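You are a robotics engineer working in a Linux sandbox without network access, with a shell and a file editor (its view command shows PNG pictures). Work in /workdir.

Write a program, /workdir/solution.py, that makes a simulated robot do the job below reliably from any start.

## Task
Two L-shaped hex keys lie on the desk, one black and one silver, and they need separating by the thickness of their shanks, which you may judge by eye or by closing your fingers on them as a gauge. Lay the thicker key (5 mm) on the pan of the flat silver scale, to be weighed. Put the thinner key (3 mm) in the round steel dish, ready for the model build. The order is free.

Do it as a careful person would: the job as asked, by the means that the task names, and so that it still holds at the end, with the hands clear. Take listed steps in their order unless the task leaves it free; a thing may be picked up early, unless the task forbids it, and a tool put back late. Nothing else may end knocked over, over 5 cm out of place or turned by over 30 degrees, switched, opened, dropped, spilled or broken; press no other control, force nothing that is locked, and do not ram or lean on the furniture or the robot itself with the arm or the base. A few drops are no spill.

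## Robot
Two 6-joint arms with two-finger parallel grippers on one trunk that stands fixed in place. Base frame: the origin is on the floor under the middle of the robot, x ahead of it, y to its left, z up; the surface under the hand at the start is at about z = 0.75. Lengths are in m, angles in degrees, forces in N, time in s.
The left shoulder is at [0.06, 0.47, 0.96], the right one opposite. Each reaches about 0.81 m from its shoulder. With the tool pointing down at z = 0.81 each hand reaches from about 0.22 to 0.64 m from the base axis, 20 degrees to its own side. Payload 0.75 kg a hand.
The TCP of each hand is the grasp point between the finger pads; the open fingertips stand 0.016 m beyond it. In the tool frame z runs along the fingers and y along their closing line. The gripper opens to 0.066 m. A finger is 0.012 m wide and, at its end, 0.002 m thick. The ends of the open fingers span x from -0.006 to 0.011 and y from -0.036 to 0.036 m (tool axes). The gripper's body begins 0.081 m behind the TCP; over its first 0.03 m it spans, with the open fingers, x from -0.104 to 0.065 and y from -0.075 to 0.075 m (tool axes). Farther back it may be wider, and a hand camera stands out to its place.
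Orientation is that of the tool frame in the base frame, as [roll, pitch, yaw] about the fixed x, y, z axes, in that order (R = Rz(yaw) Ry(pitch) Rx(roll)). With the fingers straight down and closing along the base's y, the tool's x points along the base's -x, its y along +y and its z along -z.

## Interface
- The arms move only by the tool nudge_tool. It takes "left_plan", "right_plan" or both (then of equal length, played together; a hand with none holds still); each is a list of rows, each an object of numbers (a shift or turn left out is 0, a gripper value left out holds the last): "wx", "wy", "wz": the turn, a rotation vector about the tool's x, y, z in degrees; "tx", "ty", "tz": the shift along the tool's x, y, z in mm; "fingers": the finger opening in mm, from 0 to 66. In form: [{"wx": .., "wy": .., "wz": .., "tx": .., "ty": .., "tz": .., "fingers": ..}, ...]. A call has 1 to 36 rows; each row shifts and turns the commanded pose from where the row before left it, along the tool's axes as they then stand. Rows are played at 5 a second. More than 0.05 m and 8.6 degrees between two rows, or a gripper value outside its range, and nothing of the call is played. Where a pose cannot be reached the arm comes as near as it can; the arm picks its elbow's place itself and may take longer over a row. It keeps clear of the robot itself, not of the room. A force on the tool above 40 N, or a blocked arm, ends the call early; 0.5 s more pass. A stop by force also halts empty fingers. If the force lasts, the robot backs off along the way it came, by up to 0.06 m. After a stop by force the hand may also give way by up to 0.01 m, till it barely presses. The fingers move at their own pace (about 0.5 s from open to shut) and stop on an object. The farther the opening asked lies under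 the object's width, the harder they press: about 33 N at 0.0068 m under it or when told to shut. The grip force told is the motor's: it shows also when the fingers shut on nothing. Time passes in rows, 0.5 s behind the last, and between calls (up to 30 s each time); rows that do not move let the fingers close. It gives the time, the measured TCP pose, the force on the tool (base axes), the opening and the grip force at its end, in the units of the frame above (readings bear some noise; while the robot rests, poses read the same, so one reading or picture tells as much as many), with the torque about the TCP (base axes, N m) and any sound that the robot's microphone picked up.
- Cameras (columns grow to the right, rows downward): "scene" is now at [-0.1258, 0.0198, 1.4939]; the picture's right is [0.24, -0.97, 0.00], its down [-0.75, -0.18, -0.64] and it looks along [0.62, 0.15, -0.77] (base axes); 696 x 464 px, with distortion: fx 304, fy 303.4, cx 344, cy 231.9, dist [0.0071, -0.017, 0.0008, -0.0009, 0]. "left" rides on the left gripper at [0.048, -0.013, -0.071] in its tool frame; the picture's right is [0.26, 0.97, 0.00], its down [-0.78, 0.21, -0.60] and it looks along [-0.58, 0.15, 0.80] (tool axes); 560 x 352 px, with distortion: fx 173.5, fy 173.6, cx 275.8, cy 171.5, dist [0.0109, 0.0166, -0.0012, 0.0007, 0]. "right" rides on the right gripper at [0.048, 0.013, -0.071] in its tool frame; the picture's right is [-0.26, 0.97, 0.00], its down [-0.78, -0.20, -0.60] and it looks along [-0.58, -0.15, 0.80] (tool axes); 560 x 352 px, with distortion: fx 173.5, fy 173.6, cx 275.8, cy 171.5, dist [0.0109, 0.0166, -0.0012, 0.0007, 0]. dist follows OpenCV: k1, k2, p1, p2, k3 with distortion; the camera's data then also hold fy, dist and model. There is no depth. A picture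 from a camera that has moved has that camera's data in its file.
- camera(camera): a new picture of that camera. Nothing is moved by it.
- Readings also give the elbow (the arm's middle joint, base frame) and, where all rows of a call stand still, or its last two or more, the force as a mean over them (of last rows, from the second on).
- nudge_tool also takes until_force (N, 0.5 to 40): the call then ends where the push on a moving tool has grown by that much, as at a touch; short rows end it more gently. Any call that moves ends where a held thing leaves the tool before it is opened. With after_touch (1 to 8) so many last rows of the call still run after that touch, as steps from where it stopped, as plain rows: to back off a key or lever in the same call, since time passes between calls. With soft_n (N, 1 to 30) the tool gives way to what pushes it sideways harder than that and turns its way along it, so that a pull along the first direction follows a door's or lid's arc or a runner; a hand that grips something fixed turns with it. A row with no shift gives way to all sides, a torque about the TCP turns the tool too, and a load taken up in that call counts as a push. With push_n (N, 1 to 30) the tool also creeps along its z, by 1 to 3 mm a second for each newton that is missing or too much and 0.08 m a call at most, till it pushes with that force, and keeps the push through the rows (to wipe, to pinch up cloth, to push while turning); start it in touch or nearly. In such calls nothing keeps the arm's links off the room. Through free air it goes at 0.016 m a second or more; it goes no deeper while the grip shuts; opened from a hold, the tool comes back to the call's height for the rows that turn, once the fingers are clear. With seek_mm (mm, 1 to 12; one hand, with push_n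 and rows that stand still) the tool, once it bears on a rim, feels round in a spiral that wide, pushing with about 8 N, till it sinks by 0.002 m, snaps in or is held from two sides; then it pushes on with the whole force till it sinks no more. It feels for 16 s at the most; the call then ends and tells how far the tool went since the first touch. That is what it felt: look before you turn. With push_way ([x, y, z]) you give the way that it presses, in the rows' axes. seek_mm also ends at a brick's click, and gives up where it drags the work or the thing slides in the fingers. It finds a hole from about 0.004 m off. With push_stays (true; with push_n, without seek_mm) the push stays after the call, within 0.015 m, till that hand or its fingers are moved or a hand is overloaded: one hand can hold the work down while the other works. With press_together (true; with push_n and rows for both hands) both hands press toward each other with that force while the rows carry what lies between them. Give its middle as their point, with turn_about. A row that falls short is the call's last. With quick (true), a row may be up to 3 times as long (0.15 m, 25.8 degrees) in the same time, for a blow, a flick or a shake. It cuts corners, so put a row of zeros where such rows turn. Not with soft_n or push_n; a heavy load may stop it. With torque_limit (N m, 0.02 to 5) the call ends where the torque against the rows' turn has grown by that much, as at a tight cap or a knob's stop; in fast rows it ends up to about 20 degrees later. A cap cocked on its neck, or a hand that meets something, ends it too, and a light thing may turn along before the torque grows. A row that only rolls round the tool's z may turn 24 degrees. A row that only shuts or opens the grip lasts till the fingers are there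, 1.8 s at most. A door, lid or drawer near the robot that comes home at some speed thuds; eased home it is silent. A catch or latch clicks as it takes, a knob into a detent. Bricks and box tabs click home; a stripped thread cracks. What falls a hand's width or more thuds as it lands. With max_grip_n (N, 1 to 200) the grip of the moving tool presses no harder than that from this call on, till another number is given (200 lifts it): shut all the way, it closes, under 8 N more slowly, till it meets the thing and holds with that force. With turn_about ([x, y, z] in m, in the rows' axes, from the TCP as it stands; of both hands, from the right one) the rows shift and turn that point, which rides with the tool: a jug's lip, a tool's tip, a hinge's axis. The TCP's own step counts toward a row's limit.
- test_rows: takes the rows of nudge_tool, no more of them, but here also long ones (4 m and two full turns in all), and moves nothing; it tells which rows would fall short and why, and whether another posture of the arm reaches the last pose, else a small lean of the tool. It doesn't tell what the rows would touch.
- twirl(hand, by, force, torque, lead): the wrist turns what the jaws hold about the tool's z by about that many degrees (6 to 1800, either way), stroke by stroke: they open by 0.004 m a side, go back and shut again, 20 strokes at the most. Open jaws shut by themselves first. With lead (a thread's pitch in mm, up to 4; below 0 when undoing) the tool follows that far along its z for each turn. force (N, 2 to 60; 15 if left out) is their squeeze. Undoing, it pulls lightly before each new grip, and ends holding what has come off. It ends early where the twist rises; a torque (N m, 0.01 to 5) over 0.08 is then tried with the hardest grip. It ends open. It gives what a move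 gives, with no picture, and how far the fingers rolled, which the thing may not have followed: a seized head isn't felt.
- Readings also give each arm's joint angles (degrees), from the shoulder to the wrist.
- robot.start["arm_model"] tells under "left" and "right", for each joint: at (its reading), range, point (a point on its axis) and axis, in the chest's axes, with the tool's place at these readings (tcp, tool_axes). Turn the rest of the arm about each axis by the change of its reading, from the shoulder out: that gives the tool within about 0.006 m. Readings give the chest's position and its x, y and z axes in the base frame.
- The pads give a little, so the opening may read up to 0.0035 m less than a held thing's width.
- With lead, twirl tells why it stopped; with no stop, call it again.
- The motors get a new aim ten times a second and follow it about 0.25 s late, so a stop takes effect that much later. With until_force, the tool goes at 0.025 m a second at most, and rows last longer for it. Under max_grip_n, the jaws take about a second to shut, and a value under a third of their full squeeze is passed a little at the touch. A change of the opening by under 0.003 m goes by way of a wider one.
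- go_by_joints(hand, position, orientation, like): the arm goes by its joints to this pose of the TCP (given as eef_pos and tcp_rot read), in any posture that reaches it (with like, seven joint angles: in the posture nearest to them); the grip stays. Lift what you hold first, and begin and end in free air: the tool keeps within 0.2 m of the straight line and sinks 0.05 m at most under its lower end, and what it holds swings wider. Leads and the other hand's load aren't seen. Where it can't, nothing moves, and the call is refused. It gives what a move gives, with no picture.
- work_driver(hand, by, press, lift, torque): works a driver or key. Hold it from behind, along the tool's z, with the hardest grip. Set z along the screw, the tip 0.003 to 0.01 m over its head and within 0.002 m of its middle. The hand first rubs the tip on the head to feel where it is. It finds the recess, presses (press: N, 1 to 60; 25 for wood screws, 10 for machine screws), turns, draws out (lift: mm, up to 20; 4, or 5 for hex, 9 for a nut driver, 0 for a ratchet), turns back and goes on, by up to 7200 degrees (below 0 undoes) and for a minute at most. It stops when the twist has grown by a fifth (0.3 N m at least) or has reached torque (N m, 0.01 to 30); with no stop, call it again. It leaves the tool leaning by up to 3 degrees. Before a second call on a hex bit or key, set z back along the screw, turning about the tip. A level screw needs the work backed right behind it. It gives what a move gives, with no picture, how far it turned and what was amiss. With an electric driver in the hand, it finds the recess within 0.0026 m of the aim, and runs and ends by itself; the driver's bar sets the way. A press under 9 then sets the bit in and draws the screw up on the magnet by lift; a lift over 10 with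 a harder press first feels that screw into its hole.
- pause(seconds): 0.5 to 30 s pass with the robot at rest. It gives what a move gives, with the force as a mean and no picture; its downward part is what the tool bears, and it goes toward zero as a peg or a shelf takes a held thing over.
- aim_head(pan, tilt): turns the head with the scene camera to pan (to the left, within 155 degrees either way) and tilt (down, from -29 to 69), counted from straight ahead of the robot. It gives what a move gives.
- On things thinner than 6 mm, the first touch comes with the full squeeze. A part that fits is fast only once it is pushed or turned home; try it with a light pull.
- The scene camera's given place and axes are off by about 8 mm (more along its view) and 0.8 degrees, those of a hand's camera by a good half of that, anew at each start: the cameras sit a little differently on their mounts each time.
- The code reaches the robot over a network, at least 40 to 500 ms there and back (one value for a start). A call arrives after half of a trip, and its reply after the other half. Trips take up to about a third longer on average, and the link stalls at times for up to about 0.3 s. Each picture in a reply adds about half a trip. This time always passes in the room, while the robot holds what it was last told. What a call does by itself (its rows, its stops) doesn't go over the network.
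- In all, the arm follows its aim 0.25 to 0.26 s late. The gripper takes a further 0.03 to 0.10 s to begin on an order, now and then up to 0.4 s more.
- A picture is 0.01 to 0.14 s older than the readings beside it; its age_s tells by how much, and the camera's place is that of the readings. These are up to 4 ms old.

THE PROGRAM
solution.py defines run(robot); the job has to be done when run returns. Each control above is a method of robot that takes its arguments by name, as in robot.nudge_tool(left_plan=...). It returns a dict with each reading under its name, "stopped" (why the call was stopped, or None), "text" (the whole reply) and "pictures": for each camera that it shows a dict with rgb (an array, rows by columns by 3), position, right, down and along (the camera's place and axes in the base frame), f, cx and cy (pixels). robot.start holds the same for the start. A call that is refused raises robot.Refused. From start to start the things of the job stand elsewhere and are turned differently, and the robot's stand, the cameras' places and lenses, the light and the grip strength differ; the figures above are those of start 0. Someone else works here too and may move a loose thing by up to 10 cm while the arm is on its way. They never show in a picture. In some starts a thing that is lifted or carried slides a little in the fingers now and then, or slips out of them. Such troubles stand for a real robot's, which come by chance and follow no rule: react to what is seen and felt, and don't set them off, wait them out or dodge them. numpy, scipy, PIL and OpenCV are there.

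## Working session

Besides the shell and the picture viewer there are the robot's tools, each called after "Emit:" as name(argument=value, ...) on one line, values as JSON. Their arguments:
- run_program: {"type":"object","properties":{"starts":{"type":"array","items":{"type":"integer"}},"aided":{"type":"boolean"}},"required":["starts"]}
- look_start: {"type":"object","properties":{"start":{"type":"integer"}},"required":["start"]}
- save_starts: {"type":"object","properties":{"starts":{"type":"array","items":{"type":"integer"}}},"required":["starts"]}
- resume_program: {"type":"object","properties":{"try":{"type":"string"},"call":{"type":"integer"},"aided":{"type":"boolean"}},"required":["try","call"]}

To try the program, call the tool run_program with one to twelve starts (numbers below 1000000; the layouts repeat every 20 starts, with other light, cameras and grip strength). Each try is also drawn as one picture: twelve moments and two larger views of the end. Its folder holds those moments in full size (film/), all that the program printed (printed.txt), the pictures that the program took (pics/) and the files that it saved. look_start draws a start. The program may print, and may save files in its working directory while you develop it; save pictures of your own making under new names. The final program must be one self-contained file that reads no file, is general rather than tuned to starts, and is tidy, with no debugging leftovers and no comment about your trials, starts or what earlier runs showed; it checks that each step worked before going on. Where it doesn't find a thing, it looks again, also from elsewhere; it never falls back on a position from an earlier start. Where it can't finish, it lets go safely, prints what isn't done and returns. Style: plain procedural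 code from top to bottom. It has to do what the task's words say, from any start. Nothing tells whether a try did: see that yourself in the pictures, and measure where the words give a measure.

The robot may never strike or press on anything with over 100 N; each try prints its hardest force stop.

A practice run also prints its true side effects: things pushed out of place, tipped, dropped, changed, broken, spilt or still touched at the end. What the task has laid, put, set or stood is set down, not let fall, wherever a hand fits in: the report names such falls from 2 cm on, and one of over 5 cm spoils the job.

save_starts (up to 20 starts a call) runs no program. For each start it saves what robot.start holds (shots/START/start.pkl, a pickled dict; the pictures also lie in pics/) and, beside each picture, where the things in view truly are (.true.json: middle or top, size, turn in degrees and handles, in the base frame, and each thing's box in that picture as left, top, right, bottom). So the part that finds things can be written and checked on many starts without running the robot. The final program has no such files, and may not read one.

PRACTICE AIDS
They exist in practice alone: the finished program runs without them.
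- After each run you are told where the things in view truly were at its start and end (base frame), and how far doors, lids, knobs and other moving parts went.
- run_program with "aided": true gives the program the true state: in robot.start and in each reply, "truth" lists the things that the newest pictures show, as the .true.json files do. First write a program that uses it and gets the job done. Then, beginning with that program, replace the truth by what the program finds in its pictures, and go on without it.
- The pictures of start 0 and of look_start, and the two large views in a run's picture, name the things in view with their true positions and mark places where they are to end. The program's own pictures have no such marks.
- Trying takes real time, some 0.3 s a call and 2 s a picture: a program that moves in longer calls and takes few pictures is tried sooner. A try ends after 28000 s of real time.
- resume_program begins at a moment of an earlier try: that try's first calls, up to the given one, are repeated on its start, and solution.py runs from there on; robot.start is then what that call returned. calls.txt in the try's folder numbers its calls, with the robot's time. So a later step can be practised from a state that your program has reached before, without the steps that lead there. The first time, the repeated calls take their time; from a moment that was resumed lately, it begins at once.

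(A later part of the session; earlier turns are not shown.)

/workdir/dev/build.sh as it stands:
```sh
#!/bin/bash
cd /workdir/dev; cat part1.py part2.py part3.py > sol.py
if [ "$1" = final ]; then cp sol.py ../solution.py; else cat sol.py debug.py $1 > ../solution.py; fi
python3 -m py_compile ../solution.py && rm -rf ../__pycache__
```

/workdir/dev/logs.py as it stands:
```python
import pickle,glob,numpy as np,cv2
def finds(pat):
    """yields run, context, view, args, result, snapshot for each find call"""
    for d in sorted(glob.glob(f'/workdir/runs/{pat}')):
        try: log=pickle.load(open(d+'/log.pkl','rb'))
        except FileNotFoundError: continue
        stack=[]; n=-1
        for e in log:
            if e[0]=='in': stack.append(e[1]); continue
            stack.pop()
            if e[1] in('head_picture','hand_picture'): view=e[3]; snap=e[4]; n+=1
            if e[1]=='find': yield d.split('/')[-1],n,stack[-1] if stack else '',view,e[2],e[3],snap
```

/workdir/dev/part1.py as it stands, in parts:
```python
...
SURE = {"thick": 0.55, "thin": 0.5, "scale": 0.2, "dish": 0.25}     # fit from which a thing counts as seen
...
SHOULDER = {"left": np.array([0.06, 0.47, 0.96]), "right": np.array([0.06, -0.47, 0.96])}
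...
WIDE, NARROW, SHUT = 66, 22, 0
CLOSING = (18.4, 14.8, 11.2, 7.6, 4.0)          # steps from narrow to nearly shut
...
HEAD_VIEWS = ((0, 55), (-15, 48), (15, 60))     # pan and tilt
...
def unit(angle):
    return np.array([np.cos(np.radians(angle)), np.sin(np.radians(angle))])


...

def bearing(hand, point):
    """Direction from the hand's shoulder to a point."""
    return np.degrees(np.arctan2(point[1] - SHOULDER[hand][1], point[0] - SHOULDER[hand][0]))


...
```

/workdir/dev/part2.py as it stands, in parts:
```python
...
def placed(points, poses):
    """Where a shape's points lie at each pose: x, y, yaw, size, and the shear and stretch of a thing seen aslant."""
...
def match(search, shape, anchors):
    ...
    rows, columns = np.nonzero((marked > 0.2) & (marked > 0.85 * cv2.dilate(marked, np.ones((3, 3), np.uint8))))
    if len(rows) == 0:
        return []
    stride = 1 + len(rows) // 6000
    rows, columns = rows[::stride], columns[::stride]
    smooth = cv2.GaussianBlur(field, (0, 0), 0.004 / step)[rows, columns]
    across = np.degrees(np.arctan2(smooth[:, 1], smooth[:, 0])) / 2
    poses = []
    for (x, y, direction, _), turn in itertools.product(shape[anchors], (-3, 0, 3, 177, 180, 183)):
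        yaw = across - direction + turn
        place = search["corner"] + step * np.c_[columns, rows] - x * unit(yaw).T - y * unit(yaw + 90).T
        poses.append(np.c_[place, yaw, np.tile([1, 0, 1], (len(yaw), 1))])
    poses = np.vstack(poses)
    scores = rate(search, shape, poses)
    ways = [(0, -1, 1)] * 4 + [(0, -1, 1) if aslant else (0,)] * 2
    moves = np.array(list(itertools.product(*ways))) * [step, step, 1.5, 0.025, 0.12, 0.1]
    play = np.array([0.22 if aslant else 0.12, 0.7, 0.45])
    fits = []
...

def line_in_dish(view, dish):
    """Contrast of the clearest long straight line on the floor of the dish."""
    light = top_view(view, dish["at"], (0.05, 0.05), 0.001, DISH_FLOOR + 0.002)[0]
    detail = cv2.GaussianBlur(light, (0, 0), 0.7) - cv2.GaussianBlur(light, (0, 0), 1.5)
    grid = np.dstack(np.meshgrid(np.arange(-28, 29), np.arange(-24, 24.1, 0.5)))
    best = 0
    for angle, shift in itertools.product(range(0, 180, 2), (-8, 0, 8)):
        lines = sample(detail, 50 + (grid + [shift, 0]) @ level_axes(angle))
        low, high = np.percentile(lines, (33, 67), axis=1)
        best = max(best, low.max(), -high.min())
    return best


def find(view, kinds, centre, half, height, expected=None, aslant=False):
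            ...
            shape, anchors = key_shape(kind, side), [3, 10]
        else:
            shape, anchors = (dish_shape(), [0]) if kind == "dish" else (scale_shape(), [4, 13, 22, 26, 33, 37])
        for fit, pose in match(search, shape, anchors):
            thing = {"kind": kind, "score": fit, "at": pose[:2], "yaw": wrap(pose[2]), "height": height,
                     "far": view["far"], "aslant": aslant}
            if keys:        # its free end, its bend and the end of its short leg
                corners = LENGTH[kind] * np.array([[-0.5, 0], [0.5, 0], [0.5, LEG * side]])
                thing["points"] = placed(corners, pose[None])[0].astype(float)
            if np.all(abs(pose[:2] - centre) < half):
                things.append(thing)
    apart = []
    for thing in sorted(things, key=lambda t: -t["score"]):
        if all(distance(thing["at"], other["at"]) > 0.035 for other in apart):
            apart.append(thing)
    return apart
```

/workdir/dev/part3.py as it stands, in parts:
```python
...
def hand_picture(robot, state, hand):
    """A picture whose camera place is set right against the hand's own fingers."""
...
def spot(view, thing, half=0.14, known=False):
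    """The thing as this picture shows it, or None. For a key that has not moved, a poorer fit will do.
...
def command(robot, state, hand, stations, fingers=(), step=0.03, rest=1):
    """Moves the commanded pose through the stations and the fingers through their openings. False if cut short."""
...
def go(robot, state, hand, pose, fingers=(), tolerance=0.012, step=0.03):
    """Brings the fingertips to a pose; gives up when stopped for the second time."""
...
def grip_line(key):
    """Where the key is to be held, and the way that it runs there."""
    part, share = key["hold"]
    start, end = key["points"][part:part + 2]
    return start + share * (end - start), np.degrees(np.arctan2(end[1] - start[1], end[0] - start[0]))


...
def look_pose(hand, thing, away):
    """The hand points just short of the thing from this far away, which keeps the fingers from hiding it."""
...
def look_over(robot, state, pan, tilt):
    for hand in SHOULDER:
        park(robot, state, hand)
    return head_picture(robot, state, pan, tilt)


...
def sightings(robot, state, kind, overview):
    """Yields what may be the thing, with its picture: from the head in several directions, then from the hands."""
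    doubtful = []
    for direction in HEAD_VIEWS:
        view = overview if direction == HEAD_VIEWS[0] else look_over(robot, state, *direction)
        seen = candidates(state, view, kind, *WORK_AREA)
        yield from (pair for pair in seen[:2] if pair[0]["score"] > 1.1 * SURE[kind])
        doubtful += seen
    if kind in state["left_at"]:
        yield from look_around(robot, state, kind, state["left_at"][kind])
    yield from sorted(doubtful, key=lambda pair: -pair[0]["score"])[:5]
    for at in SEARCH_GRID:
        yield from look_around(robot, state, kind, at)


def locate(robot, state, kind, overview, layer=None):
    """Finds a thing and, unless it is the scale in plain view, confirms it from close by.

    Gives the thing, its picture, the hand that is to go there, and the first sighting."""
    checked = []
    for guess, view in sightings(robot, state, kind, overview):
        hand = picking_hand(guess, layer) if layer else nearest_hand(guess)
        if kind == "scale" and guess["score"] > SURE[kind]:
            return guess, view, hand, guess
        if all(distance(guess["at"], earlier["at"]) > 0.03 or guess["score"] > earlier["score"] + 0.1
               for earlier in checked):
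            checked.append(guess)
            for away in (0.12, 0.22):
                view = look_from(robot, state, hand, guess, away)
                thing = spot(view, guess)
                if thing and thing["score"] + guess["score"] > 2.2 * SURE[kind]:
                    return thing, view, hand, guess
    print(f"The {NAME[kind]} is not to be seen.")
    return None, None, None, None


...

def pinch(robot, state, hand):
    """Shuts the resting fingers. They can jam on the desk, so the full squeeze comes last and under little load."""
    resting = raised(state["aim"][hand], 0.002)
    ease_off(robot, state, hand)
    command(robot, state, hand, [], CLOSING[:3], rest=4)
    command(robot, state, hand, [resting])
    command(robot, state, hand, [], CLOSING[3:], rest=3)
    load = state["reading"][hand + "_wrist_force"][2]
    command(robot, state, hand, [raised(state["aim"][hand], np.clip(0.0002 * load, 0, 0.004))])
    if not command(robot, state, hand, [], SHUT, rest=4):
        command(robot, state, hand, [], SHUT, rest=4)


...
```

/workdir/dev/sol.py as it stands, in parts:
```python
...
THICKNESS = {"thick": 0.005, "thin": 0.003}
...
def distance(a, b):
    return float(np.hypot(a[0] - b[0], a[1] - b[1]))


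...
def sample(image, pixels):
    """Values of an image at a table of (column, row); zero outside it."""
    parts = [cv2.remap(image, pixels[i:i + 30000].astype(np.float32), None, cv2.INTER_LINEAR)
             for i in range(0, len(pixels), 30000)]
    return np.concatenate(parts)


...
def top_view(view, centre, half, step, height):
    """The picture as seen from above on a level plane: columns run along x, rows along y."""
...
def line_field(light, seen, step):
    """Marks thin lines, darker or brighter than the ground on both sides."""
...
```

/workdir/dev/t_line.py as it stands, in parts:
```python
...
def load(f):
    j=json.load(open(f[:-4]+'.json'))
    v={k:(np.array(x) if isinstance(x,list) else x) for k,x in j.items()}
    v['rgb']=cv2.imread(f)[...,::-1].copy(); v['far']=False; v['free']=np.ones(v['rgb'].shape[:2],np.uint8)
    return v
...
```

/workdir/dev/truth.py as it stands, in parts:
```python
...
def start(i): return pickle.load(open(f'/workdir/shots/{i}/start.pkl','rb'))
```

View /workdir/dev/m.png

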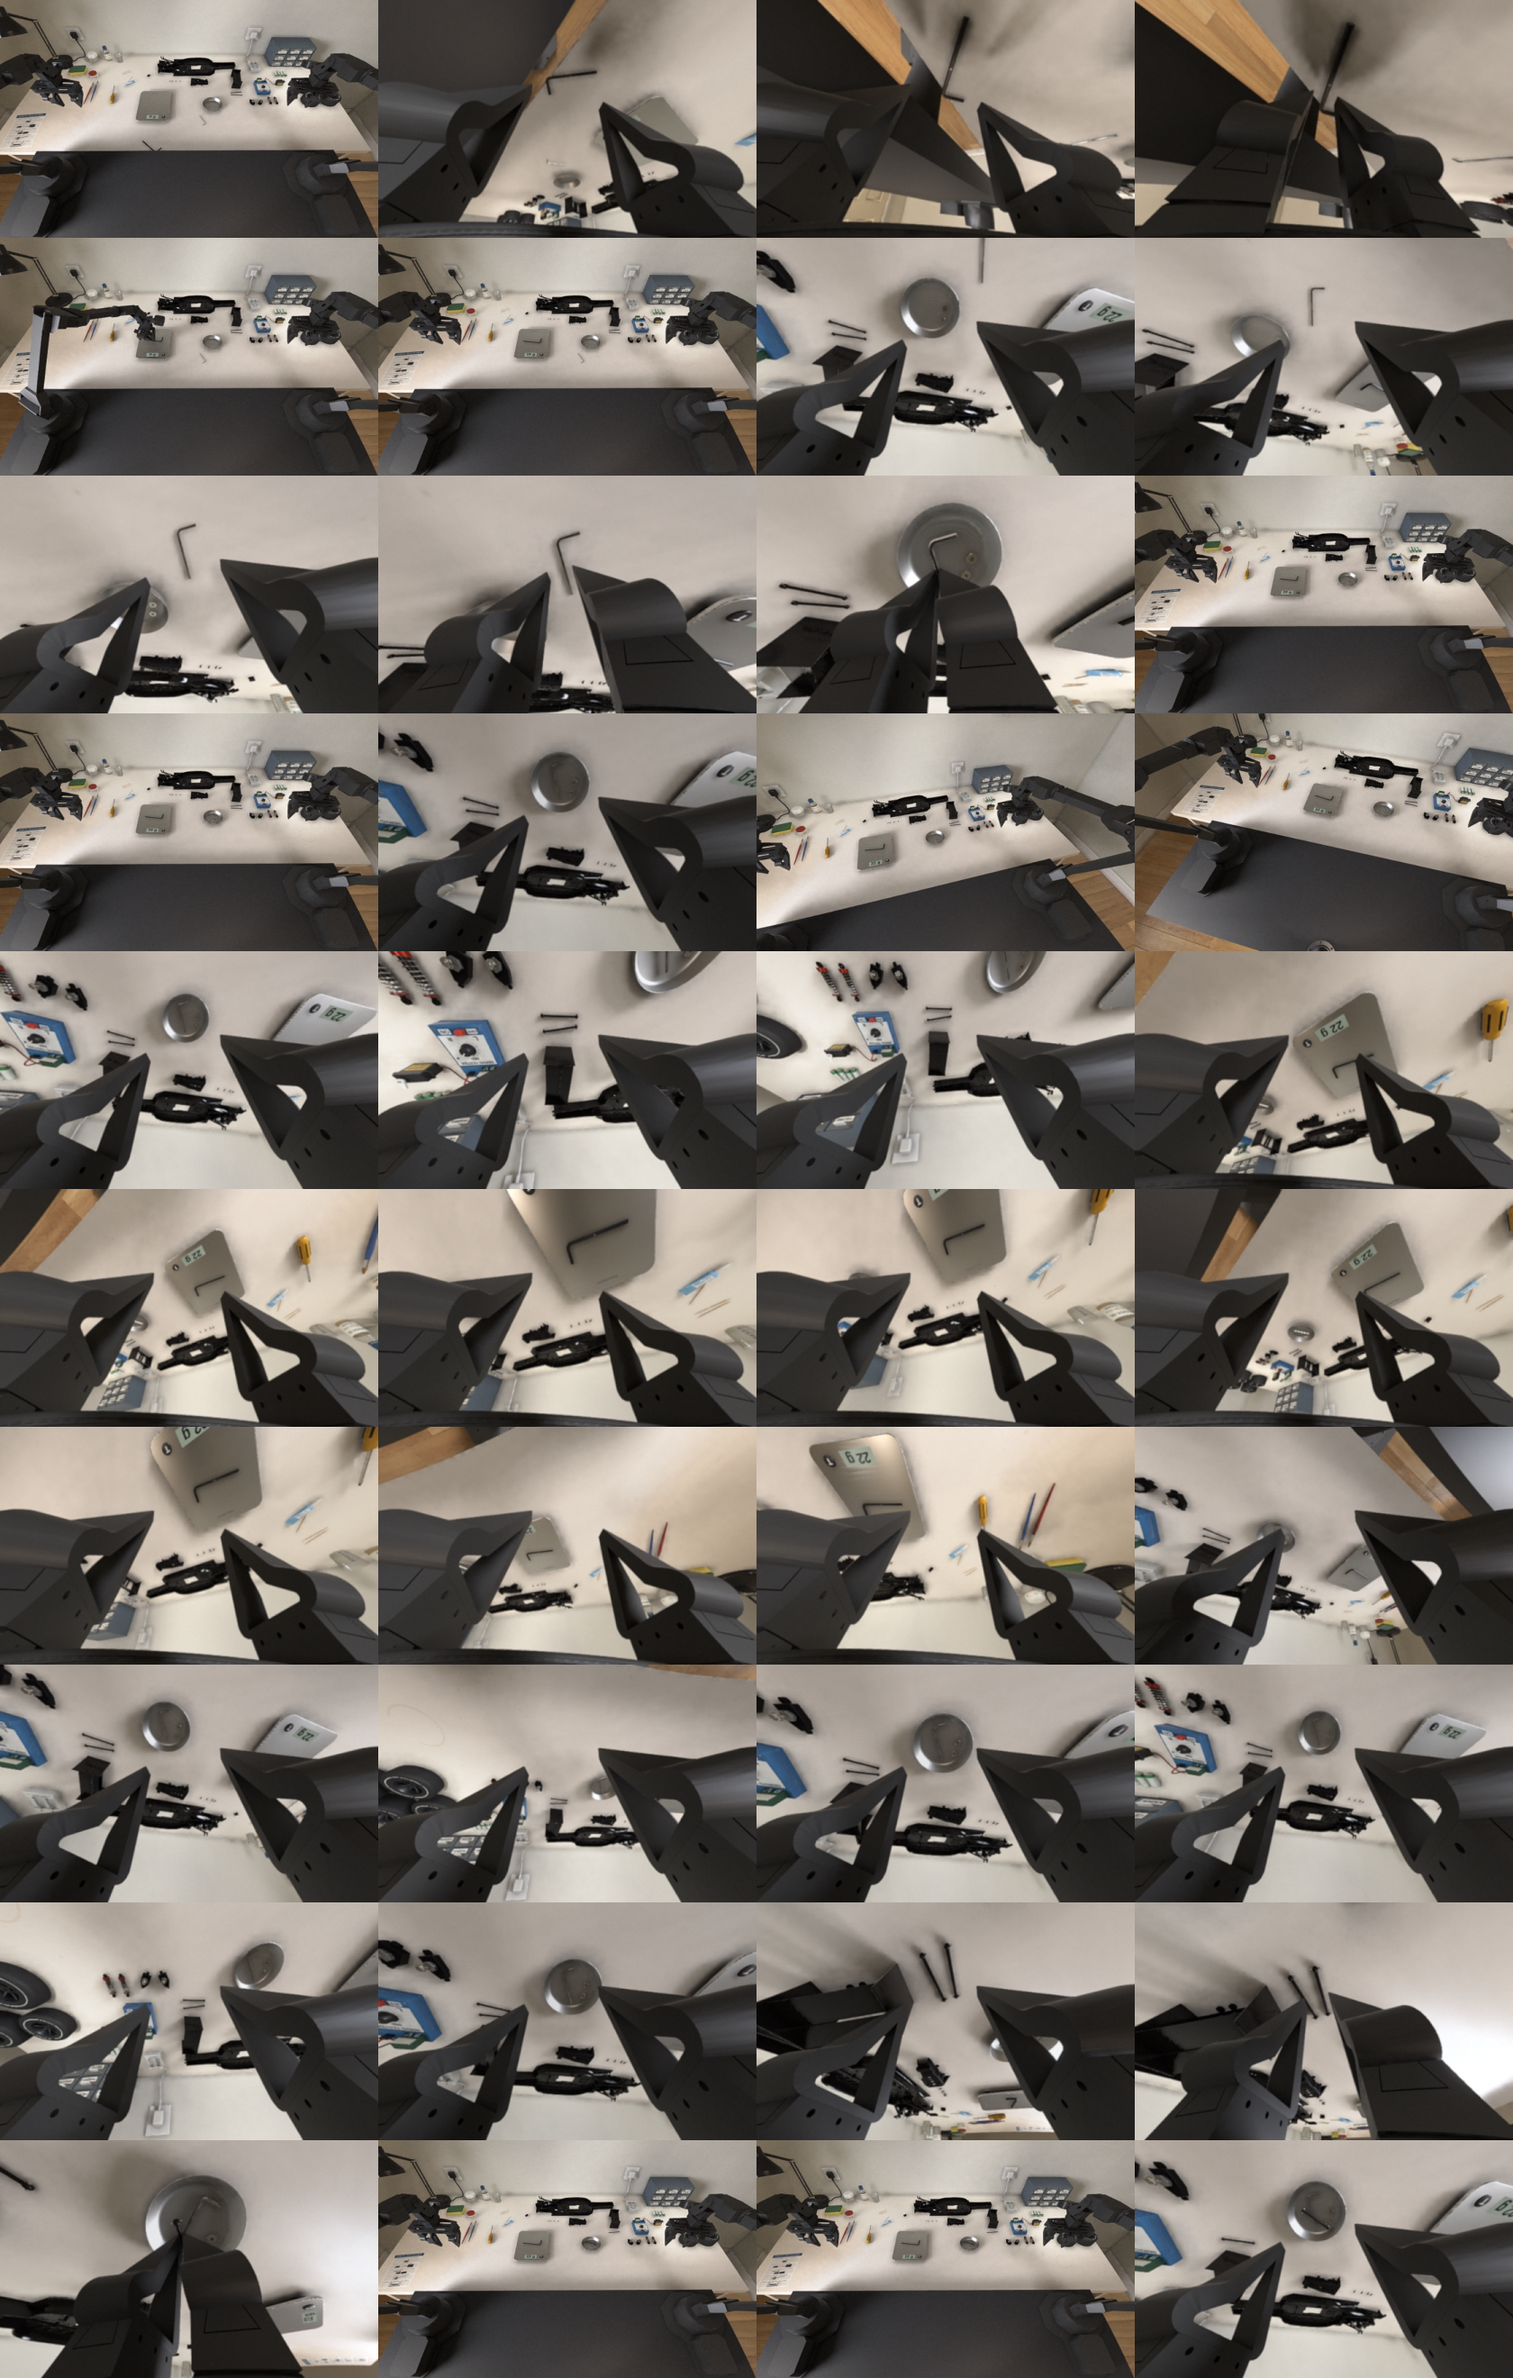

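```bash
cd /workdir/dev && cat > t_leg.py <<'EOF'
import sys,pickle
import sol
from sol import *
from logs import finds
def parts(view,thing):
    """line strength along shank and leg"""
    step=0.001*(1.5 if view['far'] else 1)
    light,seen,corner=top_view(view,thing['at'],(0.1,0.1),step,thing['height'])
    field=line_field(light,seen,step)
    out=[]
    for (a,b),rng in ((thing['points'][:2],(0.03,0.91,14)),(thing['points'][1:],(0.31,0.91,5))):
        p=a+np.linspace(*rng)[:,None]*(b-a)
        f=sample(field,((p-corner)/step)[None])[0]
        tw=2*(np.arctan2(*(b-a)[::-1])+np.pi/2)
        out+=[float((f[:,0]*np.cos(tw)+f[:,1]*np.sin(tw)).mean()),float(f[:,3].mean())]
    return out
if __name__=='__main__':
  R=[]
  for pat in sys.argv[1:]:
    for run,n,ctx,view,args,out,snap in finds(pat):
        if view['far'] or args[0][0] not in THICKNESS or ctx not in('deliver','line_up'): continue
        for t in out[:3]:
            if t['score']<0.42 or 'points' not in t: continue
            tr=snap.get('truth'); lab='?'
            if tr:
                ks=[o for o in tr if 'hex key' in o['name']]
                lab='key' if any(distance(o['centre'],t['at'])<0.035 for o in ks) else min(tr,key=lambda o:distance(o['centre'],t['at']))['name'][:12]
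            R.append((run,n,ctx,t['kind'],t['score'],t['at'],t.get('aslant'),lab,view['position'][2],*parts(view,t)))
  pickle.dump(R,open('leg.pkl','wb')); print(len(R))
EOF
python3 t_leg.py '010*' '011*' '012*' '013*' '014*' '015*' '016*' '019*' '033*' && python3 - <<'EOF'
import pickle,numpy as np
R=pickle.load(open('/workdir/dev/leg.pkl','rb'))
def P(r): print(r[0][4:],r[1],r[2][:4],r[3],f"{r[4]:.2f}",np.round(r[5]*1000),'A' if r[6] else ' ',r[7],f"z{r[8]:.2f} sh {r[9]:.2f}/{r[10]:.1f} leg {r[11]:.2f}/{r[12]:.1f}")
K=[r for r in R if r[7]=='key' and r[2]=='deliver' and r[12]>0.9]
print(len(K),'keys: leg pct',np.percentile([r[11] for r in K],[0,2,5,10,50]).round(2))
for r in sorted(K,key=lambda r:r[11])[:10]: P(r)
print('others')
O=[r for r in R if r[7] not in('key','?') or (r[0]=='033_start1021' and r[1]>13 and r[3]=='thin')]
print(len(O))
for r in sorted(O,key=lambda r:-r[4])[:32]: P(r)
EOF
```

```text
Traceback (most recent call last):
  File "/workdir/dev/t_leg.py", line 27, in <module>
    lab='key' if any(distance(o['centre'],t['at'])<0.035 for o in ks) else min(tr,key=lambda o:distance(o['centre'],t['at']))['name'][:12]
                                                                           ~~~^^^^^^^^^^^^^^^^^^^^^^^^^^^^^^^^^^^^^^^^^^^^^^^
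  File "/workdir/dev/t_leg.py", line 27, in <lambda>
    lab='key' if any(distance(o['centre'],t['at'])<0.035 for o in ks) else min(tr,key=lambda o:distance(o['centre'],t['at']))['name'][:12]
                                                                                                        ~^^^^^^^^^^
KeyError: 'centre'
```

```bash
cd /workdir/dev && sed -i "s/tr=snap.get('truth');/tr=[o for o in snap.get('truth') or [] if 'centre' in o];/" t_leg.py && python3 t_leg.py '010*' '011*' '012*' '013*' '014*' '015*' '016*' '019*' '033*' && cat > t_leg2.py <<'EOF'
import pickle,numpy as np
R=pickle.load(open('/workdir/dev/leg.pkl','rb'))
def P(r): print(r[0][4:],r[1],r[2][:4],r[3],f"{r[4]:.2f}",np.round(r[5]*1000),'A' if r[6] else ' ',r[7],f"z{r[8]:.2f} sh {r[9]:.2f}/{r[10]:.1f} leg {r[11]:.2f}/{r[12]:.1f}")
K=[r for r in R if r[7]=='key' and r[2]=='deliver' and r[12]>0.9]
print(len(K),'keys: leg pct',np.percentile([r[11] for r in K],[0,2,5,10,50]).round(2))
for r in sorted(K,key=lambda r:r[11])[:12]: P(r)
print('others')
O=[r for r in R if r[7] not in('key','?') or (r[0]=='033_start1021' and r[1]>13 and r[3]=='thin')]
print(len(O))
for r in sorted(O,key=lambda r:-r[4])[:32]: P(r)
EOF
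python3 t_leg2.py
```

```text
Traceback (most recent call last):
  File "/workdir/dev/t_leg.py", line 28, in <module>
    R.append((run,n,ctx,t['kind'],t['score'],t['at'],t.get('aslant'),lab,view['position'][2],*parts(view,t)))
                                                                                              ~~~~~^^^^^^^^
  File "/workdir/dev/t_leg.py", line 9, in parts
    field=line_field(light,seen,step)
  File "/workdir/dev/sol.py", line 228, in line_field
    seen = seen * (ground > np.percentile(light[seen > 0], 75) - 1.1)
                            ~~~~~~~~~~~~~^^^^^^^^^^^^^^^^^^^^^
IndexError: index -1 is out of bounds for axis 0 with size 0
python3.13: can't open file '/workdir/dev/t_leg2.py': [Errno 2] No such file or directory
```

```bash
cd /workdir/dev && sed -i "s/    field=line_field(light,seen,step)/    if seen.sum()<500: print('unseen',thing['score'],thing['at'],view['position']); return [0,0,0,0]\n    field=line_field(light,seen,step)/" t_leg.py; cat > t_leg2.py <<'EOF'
import pickle,numpy as np
R=pickle.load(open('/workdir/dev/leg.pkl','rb'))
def P(r): print(r[0][4:],r[1],r[2][:4],r[3],f"{r[4]:.2f}",np.round(r[5]*1000),'A' if r[6] else ' ',r[7],f"z{r[8]:.2f} sh {r[9]:.2f}/{r[10]:.1f} leg {r[11]:.2f}/{r[12]:.1f}")
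K=[r for r in R if r[7]=='key' and r[2]=='deliver' and r[12]>0.9]
print(len(K),'keys: leg pct',np.percentile([r[11] for r in K],[0,2,5,10,50]).round(2))
for r in sorted(K,key=lambda r:r[11])[:12]: P(r)
print('others')
O=[r for r in R if r[7] not in('key','?') or (r[0]=='033_start1021' and r[1]>13 and r[3]=='thin')]
print(len(O))
for r in sorted(O,key=lambda r:-r[4])[:32]: P(r)
EOF
python3 t_leg.py '010*' '011*' '012*' '013*' '014*' '015*' '016*' '019*' '033*' && python3 t_leg2.py
```

```text
unseen 0.47624754040128475 [ 0.63185661 -0.43140064] [ 0.39666128 -0.07158944  0.96236178]
unseen 0.4583603556212603 [ 0.22758729 -0.53739781] [ 0.50805964 -0.18526878  0.95748313]
unseen 0.8372498635648054 [0.43822502 0.16955777] [ 0.50279618 -0.26976465  0.97980624]
unseen 0.797053312072911 [0.22746801 0.16461599] [ 0.43741277 -0.17871302  0.9758885 ]
unseen 0.7916055223044975 [0.23296977 0.17048254] [ 0.44170511 -0.17315625  0.9746927 ]
unseen 0.8030483289712124 [0.23443113 0.17198693] [ 0.443405   -0.17021488  0.97310005]
unseen 0.8039056163713084 [0.23449313 0.17192892] [ 0.44235045 -0.16997687  0.9740953 ]
unseen 0.7946038054461341 [0.23431174 0.1717248 ] [ 0.44244213 -0.16938309  0.97112416]
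unseen 0.8052146934076393 [0.23431984 0.1717171 ] [ 0.44235809 -0.16917834  0.9738953 ]
unseen 0.8114176528417144 [0.23395648 0.17123986] [ 0.44373023 -0.16962159  0.97251158]
unseen 0.800335130980626 [0.23471237 0.17170045] [ 0.44314215 -0.17060811  0.980454  ]
unseen 0.8044645472006702 [0.23502576 0.17250913] [ 0.4429416  -0.16951571  0.97648273]
unseen 0.8062211888297218 [0.23422281 0.17183191] [ 0.44363446 -0.17010856  0.97825973]
unseen 0.8012249275293054 [0.23453244 0.17179949] [ 0.44274251 -0.16920971  0.97875973]
unseen 0.8133907193979518 [0.23415608 0.17177647] [ 0.44315368 -0.16940663  0.97964253]
unseen 0.8061651189388895 [0.23477719 0.17204332] [ 0.44336331 -0.17081108  0.97875399]
unseen 0.8153060779568257 [0.23419048 0.17176765] [ 0.44384293 -0.16972192  0.97050578]
unseen 0.8020026388973222 [0.23418105 0.17177675] [ 0.44385311 -0.16942337  0.97070584]
unseen 0.4478628663953079 [ 0.63962053 -0.51271954] [ 0.44497575 -0.13001019  0.97033581]
unseen 0.46147439754788055 [ 0.64140426 -0.51346488] [ 0.4463928  -0.12885116  0.97056029]
unseen 0.5569335038728944 [ 0.63828173 -0.51198647] [ 0.44378578 -0.12757115  0.97087355]
unseen 0.5216543682674584 [ 0.68567512 -0.48939685] [ 0.44378578 -0.12757115  0.97087355]
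unseen 0.5041251329859828 [ 0.63909744 -0.51162193] [ 0.44438682 -0.12546725  0.97286878]
unseen 0.43271199261585563 [ 0.69651283 -0.49011268] [ 0.44577965 -0.12788195  0.97316454]
unseen 0.5342917816276231 [ 0.63899412 -0.51234269] [ 0.44596052 -0.12742409  0.97236029]
unseen 0.4496880983449252 [ 0.68927602 -0.48883997] [ 0.44347561 -0.12859106  0.96956454]
unseen 0.5241961599944405 [ 0.63888312 -0.51271811] [ 0.44476391 -0.1266302   0.95950085]
unseen 0.512342446851789 [ 0.68812963 -0.48959646] [ 0.44476391 -0.1266302   0.95950085]
unseen 0.901776030268984 [0.29686917 0.25550634] [0.38313194 0.06649306 0.96497993]
unseen 0.5814643659485483 [ 0.62174514 -0.42831467] [ 0.38602314 -0.07125546  0.97278478]
unseen 0.5400447226453992 [ 0.57291899 -0.46140464] [ 0.38602314 -0.07125546  0.97278478]
unseen 0.5418573693124211 [ 0.62048421 -0.42771866] [ 0.38811327 -0.07217529  0.97163042]
unseen 0.49683689547320176 [ 0.57273898 -0.46059309] [ 0.38811327 -0.07217529  0.97163042]
unseen 0.5302133528736596 [ 0.61711662 -0.4274902 ] [ 0.38731746 -0.06987941  0.96703433]
unseen 0.5130315541288982 [ 0.57266764 -0.46022747] [ 0.38731746 -0.06987941  0.96703433]
unseen 0.5207455224518894 [ 0.61985696 -0.42800817] [ 0.38547089 -0.07091302  0.97448932]
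unseen 0.5829478127899559 [ 0.61948307 -0.42833151] [ 0.39082674 -0.07209283  0.97124243]
unseen 0.5394677430441187 [ 0.57196701 -0.46061913] [ 0.39082674 -0.07209283  0.97124243]
unseen 0.5291008823745714 [ 0.5728583  -0.46023673] [ 0.39093494 -0.06948639  0.97343859]
unseen 0.5190084809816206 [ 0.6179809  -0.42731289] [ 0.39093494 -0.06948639  0.97343859]
unseen 0.5558750357022552 [ 0.62060275 -0.42792593] [ 0.38769027 -0.06996062  0.9739607 ]
unseen 0.5222602895481397 [ 0.57309441 -0.4613646 ] [ 0.38769027 -0.06996062  0.9739607 ]
unseen 0.5614303381319452 [ 0.62999236 -0.43348598] [ 0.38438738 -0.07104528  0.9673185 ]
unseen 0.5023041047118065 [ 0.58044708 -0.4677472 ] [ 0.38438738 -0.07104528  0.9673185 ]
unseen 0.5320801288780245 [ 0.58082952 -0.46809603] [ 0.38801813 -0.07211461  0.96010404]
unseen 0.5089079540822217 [ 0.62573634 -0.43346381] [ 0.38801813 -0.07211461  0.96010404]
unseen 0.5584335398807355 [ 0.63098973 -0.43356757] [ 0.38918467 -0.06804566  0.9633185 ]
unseen 0.5383178319374327 [ 0.62960923 -0.43321735] [ 0.38806529 -0.07334361  0.96711592]
unseen 0.5095934583573684 [ 0.65227293 -0.51832237] [ 0.38806529 -0.07334361  0.96711592]
unseen 0.5486522446379243 [ 0.62998144 -0.43346605] [ 0.38963615 -0.07163809  0.96547101]
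unseen 0.5765827248903604 [ 0.62873756 -0.43349912] [ 0.3880122  -0.06734284  0.97007335]
unseen 0.4865996359594909 [0.35134714 0.06646426] [ 0.50329279 -0.27346494  0.98171621]
unseen 0.45568576971611513 [ 0.57783061 -0.48872105] [ 0.42137229 -0.11260057  0.96803724]
unseen 0.42485718660695077 [0.66635746 0.53951576] [ 0.51584505 -0.19822033  0.96267762]
unseen 0.8240916990266371 [0.3644262  0.23400648] [ 0.49040524 -0.27257126  0.98811028]
unseen 0.46850667048731226 [0.37254719 0.17962819] [ 0.49040524 -0.27257126  0.98811028]
unseen 0.47048803238550296 [0.55251109 0.3279505 ] [ 0.19297183 -0.43084903  0.98005926]
unseen 0.47943965661323223 [0.61497267 0.3597101 ] [ 0.19567455 -0.42744365  0.97668916]
2197
437 keys: leg pct [-0.37  0.    0.63  0.71  0.88]
start76 5 deli thin 0.58 [ 511. -168.]   key z0.98 sh -0.00/1.0 leg -0.37/1.0
start75 6 deli thick 0.80 [545. 127.]   key z0.96 sh 0.00/0.0 leg -0.17/1.0
start85 5 deli thin 0.64 [ 459. -258.]   key z0.98 sh 0.71/1.0 leg -0.02/1.0
start89 5 deli thin 0.62 [419.   4.]   key z0.98 sh -0.07/1.0 leg -0.00/1.0
start75 6 deli thin 0.57 [514. 124.]   key z0.96 sh 0.00/0.1 leg 0.00/1.0
start81 8 deli thin 0.52 [ 459. -193.] A key z0.97 sh 0.20/1.0 leg 0.00/1.0
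start83 27 deli thin 0.54 [ 502. -186.] A key z0.98 sh 0.21/1.0 leg 0.00/1.0
start84 273 deli thick 0.88 [299. 248.] A key z0.97 sh 0.07/0.9 leg 0.00/0.9
start84 117 deli thick 0.89 [298. 250.] A key z0.97 sh 0.02/1.0 leg 0.00/0.9
start89 15 deli thin 0.66 [421.  -6.] A key z0.97 sh -0.08/1.0 leg 0.00/1.0
start94 43 deli thick 0.62 [511. 136.] A key z0.97 sh 0.00/0.0 leg 0.03/1.0
start82 281 deli thin 0.53 [544. -63.] A key z0.97 sh 0.05/1.0 leg 0.04/1.0
others
1129
start83 299 deli thick 0.91 [383.  14.] A 5 mm black h z1.04 sh 0.91/1.0 leg 0.91/1.0
start83 276 deli thick 0.90 [384.  13.] A 5 mm black h z1.04 sh 0.91/1.0 leg 0.90/1.0
start83 22 deli thick 0.90 [384.  14.] A 5 mm black h z1.04 sh 0.90/1.0 leg 0.90/1.0
start83 13 deli thick 0.90 [384.  13.] A 5 mm black h z1.04 sh 0.91/1.0 leg 0.90/1.0
start83 132 deli thick 0.90 [383.  13.] A 5 mm black h z1.03 sh 0.91/1.0 leg 0.90/1.0
start83 105 deli thick 0.90 [384.  14.] A 5 mm black h z1.04 sh 0.90/1.0 leg 0.90/1.0
start83 351 deli thick 0.90 [385.  13.] A 5 mm black h z1.03 sh 0.90/1.0 leg 0.90/1.0
start83 3 deli thick 0.87 [409.  -6.]   5 mm black h z0.97 sh 0.00/0.0 leg 0.00/0.0
start87 5 deli thick 0.86 [406.  78.]   5 mm black h z0.98 sh 0.00/0.0 leg 0.00/0.0
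start1021 19 deli thin 0.73 [484. 173.] A ? z0.98 sh 0.60/0.7 leg 0.88/1.0
start94 24 deli thin 0.67 [274.  21.] A 5 mm black h z0.96 sh 0.54/0.6 leg 0.91/1.0
start1021 35 line thin 0.65 [ 577. -292.] A ? z0.87 sh 0.81/1.0 leg -0.00/0.0
start70 71 deli thick 0.63 [ 339. -121.] A 5 mm black h z1.05 sh 0.86/1.0 leg 0.60/1.0
start83 22 deli thin 0.61 [329.  21.] A 5 mm black h z1.04 sh 0.41/0.6 leg 0.80/1.0
start84 24 deli thin 0.61 [338. 242.] A 5 mm black h z1.04 sh 0.88/1.0 leg 0.00/0.0
start83 13 deli thin 0.60 [329.  18.] A 5 mm black h z1.04 sh 0.39/0.6 leg 0.77/1.0
start84 142 deli thin 0.59 [ 605. -473.] A tester knob z1.05 sh 0.71/1.0 leg 0.70/1.0
start70 151 deli thick 0.59 [591. 382.] A instruction  z1.04 sh 0.84/1.0 leg 0.37/1.0
start46 41 line thick 0.59 [382.  70.] A parts scale  z0.86 sh 0.73/0.9 leg 0.00/0.0
start70 177 deli thick 0.59 [587. 380.] A instruction  z1.04 sh 0.82/1.0 leg 0.42/1.0
start70 59 deli thick 0.59 [ 377. -266.] A parts scale  z1.04 sh 0.71/1.0 leg 0.01/0.1
start84 80 deli thick 0.58 [ 619. -428.] A hub carrier z0.97 sh 0.00/0.0 leg 0.00/0.0
start83 77 deli thin 0.58 [600. 491.] A art brush z1.03 sh 0.85/1.0 leg 0.00/0.0
start83 321 deli thin 0.58 [599. 492.] A art brush z1.03 sh 0.86/1.0 leg -0.00/0.0
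start84 12 deli thick 0.58 [ 622. -428.] A hub carrier z0.97 sh 0.00/0.0 leg 0.00/0.0
start84 232 deli thin 0.58 [ 690. -517.] A servo lead z0.95 sh 0.64/1.0 leg 0.71/1.0
start82 103 deli thick 0.58 [218. 682.] A instruction  z0.96 sh 0.81/1.0 leg 0.00/0.0
start82 233 deli thick 0.58 [ 687. -479.] A wheel nut z0.97 sh 0.00/0.0 leg 0.00/0.0
start84 156 deli thin 0.58 [279. 202.] A 5 mm black h z0.96 sh 0.44/1.0 leg 0.80/1.0
start83 150 deli thin 0.58 [600. 492.] A art brush z1.03 sh 0.86/1.0 leg -0.00/0.0
start83 269 deli thin 0.58 [599. 492.] A art brush z1.03 sh 0.85/1.0 leg -0.00/0.0
start83 175 deli thin 0.58 [600. 492.] A art brush z1.03 sh 0.86/1.0 leg -0.00/0.0
```

```bash
cd /workdir/dev && sed -i "s/print('unseen'.*); return/return/; s/if view\['far'\] or args\[0\]\[0\] not in THICKNESS or ctx not in('deliver','line_up'): continue/if view['far'] or args[0][0] not in THICKNESS or ctx!='deliver' or np.ndim(args[2]) or args[2]!=0.14: continue/; s/ks=\[o for o in tr if 'hex key' in o\['name'\]\]/ks=[o for o in tr if 'hex key' in o['name']]/; s/<0.035 for o in ks/<0.06 for o in ks/; s/for t in out\[:3\]:/for t in out[:3]:\n            if t['kind']!=args[4]['kind']: continue/" t_leg.py; cat > t_leg2.py <<'EOF'
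import pickle,numpy as np
R=pickle.load(open('/workdir/dev/leg.pkl','rb'))
def P(r): print(r[0][9:],r[1],r[3],f"{r[4]:.2f}",np.round(r[5]*1000),'A' if r[6] else ' ',r[7],f"z{r[8]:.2f} sh {r[9]:.2f}/{r[10]:.1f} leg {r[11]:.2f}/{r[12]:.1f}")
for kind in('thick','thin'):
  K=[r for r in R if r[7]=='key' and r[3]==kind and not r[6]]
  print(len(K),kind,'first pick: score',np.sort([r[4] for r in K])[:6].round(2),'leg',np.sort([r[11] for r in K])[:6].round(2))
print('fallen keys'); seen=set()
for r in sorted([r for r in R if r[7]=='key' and r[6]],key=lambda r:-r[4]):
    k=(r[0],r[3],tuple(np.round(r[5]*20)))
    if k not in seen and r[4]<0.72: P(r)
    seen.add(k)
print('others'); seen=set()
O=[r for r in R if r[7] not in('key','?')]
for r in sorted(O,key=lambda r:-r[4]):
    if (r[7],r[3]) not in seen and r[4]>0.49: P(r)
    seen.add((r[7],r[3]))
EOF
python3 t_leg.py '010*' '011*' '012*' '013*' '014*' '015*' '016*' '019*' '033*' && python3 t_leg2.py
```

```text
701
32 thick first pick: score [0.44 0.83 0.83 0.84 0.84 0.84] leg [0.77 0.86 0.86 0.86 0.87 0.87]
19 thin first pick: score [0.72 0.72 0.74 0.74 0.75 0.76] leg [0.66 0.69 0.69 0.69 0.71 0.71]
fallen keys
81 9 thin 0.71 [ 461. -196.] A key z0.96 sh 0.70/1.0 leg 0.76/1.0
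70 161 thick 0.70 [ 342. -173.] A key z1.06 sh 0.72/1.0 leg 0.86/1.0
70 18 thick 0.69 [ 406. -186.] A key z0.98 sh 0.73/1.0 leg 0.81/1.0
94 24 thin 0.67 [274.  21.] A key z0.96 sh 0.54/0.6 leg 0.91/1.0
70 109 thick 0.65 [ 326. -223.] A key z0.96 sh 0.89/1.0 leg 0.13/0.2
70 29 thick 0.63 [ 388. -106.] A key z0.96 sh 0.81/1.0 leg 0.65/1.0
70 71 thick 0.63 [ 339. -121.] A key z1.05 sh 0.86/1.0 leg 0.60/1.0
65 5 thick 0.63 [478.  63.] A key z0.97 sh 0.65/1.0 leg 0.87/1.0
65 57 thick 0.62 [507. 139.] A key z0.97 sh 0.54/1.0 leg 0.80/1.0
83 28 thin 0.60 [ 497. -178.] A key z0.97 sh 0.70/1.0 leg 0.73/1.0
84 156 thin 0.58 [279. 202.] A key z0.96 sh 0.44/1.0 leg 0.80/1.0
84 106 thin 0.58 [273. 205.] A key z0.95 sh 0.45/1.0 leg 0.79/1.0
83 239 thin 0.55 [321.  -8.] A key z0.96 sh 0.40/1.0 leg 0.80/1.0
82 262 thin 0.55 [312. 268.] A key z0.96 sh 0.42/1.0 leg 0.76/1.0
82 70 thin 0.55 [348. 216.] A key z0.93 sh 0.89/1.0 leg -0.00/0.2
83 23 thin 0.51 [ 504. -140.] A key z0.96 sh 0.49/1.0 leg 0.64/1.0
70 121 thick 0.51 [425.  16.] A key z0.95 sh 0.28/0.4 leg 0.81/1.0
84 242 thin 0.50 [334. 269.] A key z1.06 sh 0.69/0.8 leg 0.00/0.0
70 163 thick 0.50 [ 459. -325.] A key z1.07 sh 0.34/1.0 leg 0.75/1.0
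70 109 thick 0.50 [ 358. -248.] A key z0.96 sh 0.50/1.0 leg 0.81/1.0
70 65 thick 0.47 [ 460. -325.] A key z1.07 sh 0.34/1.0 leg 0.76/1.0
69 40 thick 0.47 [663. 124.] A key z0.97 sh 0.26/0.4 leg 0.79/1.0
69 38 thick 0.47 [662. 127.] A key z0.97 sh 0.28/0.5 leg 0.79/1.0
46 5 thick 0.45 [380.  34.] A key z0.97 sh 0.34/1.0 leg 0.87/1.0
82 70 thin 0.45 [559. -53.] A key z0.93 sh 0.55/1.0 leg 0.65/1.0
84 175 thin 0.44 [423.  84.] A key z0.93 sh 0.77/1.0 leg 0.00/0.0
49 24 thick 0.42 [467. 208.] A key z0.97 sh 0.25/0.6 leg 0.79/1.0
others
84 142 thin 0.59 [ 605. -473.] A tester knob z1.05 sh 0.71/1.0 leg 0.70/1.0
84 232 thin 0.58 [ 690. -517.] A servo lead z0.95 sh 0.64/1.0 leg 0.71/1.0
84 37 thin 0.58 [578. 528.] A art brush z0.95 sh 0.86/1.0 leg -0.00/0.0
70 119 thick 0.55 [573. 368.] A instruction  z1.06 sh 0.81/1.0 leg 0.00/0.0
81 207 thin 0.53 [ 577. -295.] A drive shaft z1.05 sh 0.83/1.0 leg 0.05/1.0
82 314 thin 0.52 [212. 661.] A instruction  z0.96 sh 0.63/0.8 leg 0.00/0.0
83 70 thin 0.51 [ 614. -485.] A tester switc z0.95 sh 0.64/1.0 leg 0.66/1.0
65 19 thick 0.51 [575.  -9.] A 5 mm black h z0.96 sh 0.26/0.3 leg 0.78/1.0
```

```bash
cd /workdir/dev && python3 - <<'EOF'
def sub(f,a,b):
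    s=open(f).read(); assert s.count(a)==1,(f,a,s.count(a)); open(f,'w').write(s.replace(a,b))
def where(a): 
    fs=[f for f in ('part1.py','part2.py','part3.py') if a in open(f).read()]; assert len(fs)==1,(a,fs); return fs[0]
def S(a,b): sub(where(a),a,b)
S('def pinch(robot, state, hand):','def pinch(robot, state, hand, thickness):')
S('''    command(robot, state, hand, [], CLOSING[3:], rest=3)
''','''    command(robot, state, hand, [], [width for width in CLOSING[3:] if width > 1000 * thickness], rest=3)
''')
S('        pinch(robot, state, hand)\n','        pinch(robot, state, hand, THICKNESS[key["kind"]])\n')
S('''                thing["points"] = placed(corners, pose[None])[0].astype(float)
''','''                thing["points"] = placed(corners, pose[None])[0].astype(float)
                thing["bent"] = line_along(search, *thing["points"][1:]) > 0.35
''')
S('''def line_in_dish(view, dish):''','''def line_along(search, start, end):
    """How clearly a line runs between two points, leaving out its ends."""
    points = start + np.linspace(0.3, 0.9, 5)[:, None] * (end - start)
    found = sample(search["field"], (points[None] - search["corner"]) / search["step"])[0]
    return float(np.mean(found[:, :2] @ unit(2 * direction(start, end) + 180)))


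def line_in_dish(view, dish):''')
S('''def bearing(hand, point):
    """Direction from the hand's shoulder to a point."""
    return np.degrees(np.arctan2(point[1] - SHOULDER[hand][1], point[0] - SHOULDER[hand][0]))
''','''def direction(start, end):
    return np.degrees(np.arctan2(end[1] - start[1], end[0] - start[0]))


def bearing(hand, point):
    return direction(SHOULDER[hand], point)
''')
S('''    return start + share * (end - start), np.degrees(np.arctan2(end[1] - start[1], end[0] - start[0]))''',
  '''    return start + share * (end - start), direction(start, end)''')
S('''    for (x, y, direction, _), turn in itertools.product(shape[anchors], (-3, 0, 3, 177, 180, 183)):
        yaw = across - direction + turn''','''    for (x, y, normal, _), turn in itertools.product(shape[anchors], (-3, 0, 3, 177, 180, 183)):
        yaw = across - normal + turn''')
S('''    for direction in HEAD_VIEWS:
        view = overview if direction == HEAD_VIEWS[0] else look_over(robot, state, *direction)''',
'''    for gaze in HEAD_VIEWS:
        view = overview if gaze == HEAD_VIEWS[0] else look_over(robot, state, *gaze)''')
S('''def locate(robot, state, kind, overview, layer=None):''','''def confirms(thing, guess):
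    """Whether a close look bears a guess out. A key has to show its short leg, unless it fell against an edge."""
    same = distance(thing["at"], guess["at"]) < 0.05
    if thing["kind"] in THICKNESS and not (thing["bent"] or (same and guess["aslant"] and guess["at_edge"])):
        return False
    return thing["score"] + (guess["score"] if same else 0.7 * thing["score"]) > 2.2 * SURE[thing["kind"]]


def locate(robot, state, kind, overview, layer=None):''')
S('''                if thing and thing["score"] + guess["score"] > 2.2 * SURE[kind]:''','''                if thing and confirms(thing, guess):''')
EOF
cat > dishlooks.py <<'EOF'

# ---- harness: extra looks at the dish before and after
_run2 = run
_SHOTS = []
_deliver = deliver
def _looks(robot, state, tag):
    overview = look_over(robot, state, *HEAD_VIEWS[0])
    dish, view, hand, _ = locate(robot, state, "dish", overview)
    _SHOTS.append((tag, 0.12, 0, view, dish))
    for away, turn in ((0.05, 0), (0.05, 70), (0.03, 0)):
        pose = look_pose(hand, dish, away)
        pose[3] += turn
        go(robot, state, hand, pose, WIDE, tolerance=0.01)
        view = hand_picture(robot, state, hand)
        _SHOTS.append((tag, away, turn, view, spot(view, dish, 0.03) or dict(dish, score=0)))
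    _pk.dump(_SHOTS, open("shots.pkl", "wb"))
def deliver(robot, state, kind):
    if kind == "thin" and not _SHOTS: _looks(robot, state, "empty")
    elif kind == "thin" and "thin" in state["left_at"] and len(_SHOTS) == 4: _looks(robot, state, "full")
    return _deliver(robot, state, kind)
EOF
./build.sh dishlooks.py; grep -n "direction" part*.py | cut -c1-150
```

```text
part1.py:72:def direction(start, end):
part1.py:77:    return direction(SHOULDER[hand], point)
part2.py:12:    """Steepness at each pixel, and its direction as cosine and sine of twice the angle."""
part2.py:42:# A shape is a table of points: x, y, direction across its outline there, weight.
part2.py:136:    return float(np.mean(found[:, :2] @ unit(2 * direction(start, end) + 180)))
part2_v3.py:12:    """Steepness at each pixel, and its direction as cosine and sine of twice the angle."""
part2_v3.py:42:# A shape is a table of points: x, y, direction across its outline there, weight.
part2_v3.py:99:    for (x, y, direction, _), turn in itertools.product(shape[anchors], (-3, 0, 3, 177, 180, 183)):
part2_v3.py:100:        yaw = across - direction + turn
part2_v4.py:12:    """Steepness at each pixel, and its direction as cosine and sine of twice the angle."""
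part2_v4.py:42:# A shape is a table of points: x, y, direction across its outline there, weight.
part2_v4.py:104:    for (x, y, direction, _), turn in itertools.product(shape[anchors], (-3, 0, 3, 177, 180, 183)):
part2_v4.py:105:        yaw = across - direction + turn
part2_v5.py:12:    """Steepness at each pixel, and its direction as cosine and sine of twice the angle."""
part2_v5.py:42:# A shape is a table of points: x, y, direction across its outline there, weight.
part2_v5.py:104:    for (x, y, direction, _), turn in itertools.product(shape[anchors], (-3, 0, 3, 177, 180, 183)):
part2_v5.py:105:        yaw = across - direction + turn
part2_v6.py:12:    """Steepness at each pixel, and its direction as cosine and sine of twice the angle."""
part2_v6.py:42:# A shape is a table of points: x, y, direction across its outline there, weight.
part2_v6.py:111:    for (x, y, direction, _), turn in itertools.product(shape[anchors], (-3, 0, 3, 177, 180, 183)):
part2_v6.py:112:        yaw = across - direction + turn
part3.py:167:    return start + share * (end - start), direction(start, end)
part3.py:309:    """Yields what may be the thing, with its picture: from the head in several directions, then from the hands."""
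part3_v1.py:188:    """Yields what may be the thing: first from the head in several directions, then from the hands."""
part3_v2.py:218:    """Yields what may be the thing: first from the head in several directions, then from the hands."""
part3_v2.py:224:    for direction in HEAD_VIEWS:
part3_v2.py:225:        things = likely(overview if direction == HEAD_VIEWS[0] else look_over(robot, state, *direction), *WORK_AREA)
part3_v3.py:248:    """Yields what may be the thing, with its picture: from the head in several directions, then from the hands."""
part3_v3.py:250:    for direction in HEAD_VIEWS:
part3_v3.py:251:        view = overview if direction == HEAD_VIEWS[0] else look_over(robot, state, *direction)
part3_v4.py:292:    """Yields what may be the thing, with its picture: from the head in several directions, then from the hands."""
part3_v4.py:299:    for direction in HEAD_VIEWS:
part3_v4.py:300:        view = overview if direction == HEAD_VIEWS[0] else look_over(robot, state, *direction)
part3_v5.py:301:    """Yields what may be the thing, with its picture: from the head in several directions, then from the hands."""
part3_v5.py:308:    for direction in HEAD_VIEWS:
part3_v5.py:309:        view = overview if direction == HEAD_VIEWS[0] else look_over(robot, state, *direction)
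part3_v6.py:309:    """Yields what may be the thing, with its picture: from the head in several directions, then from the hands."""
part3_v6.py:311:    for direction in HEAD_VIEWS:
part3_v6.py:312:        view = overview if direction == HEAD_VIEWS[0] else look_over(robot, state, *direction)
```

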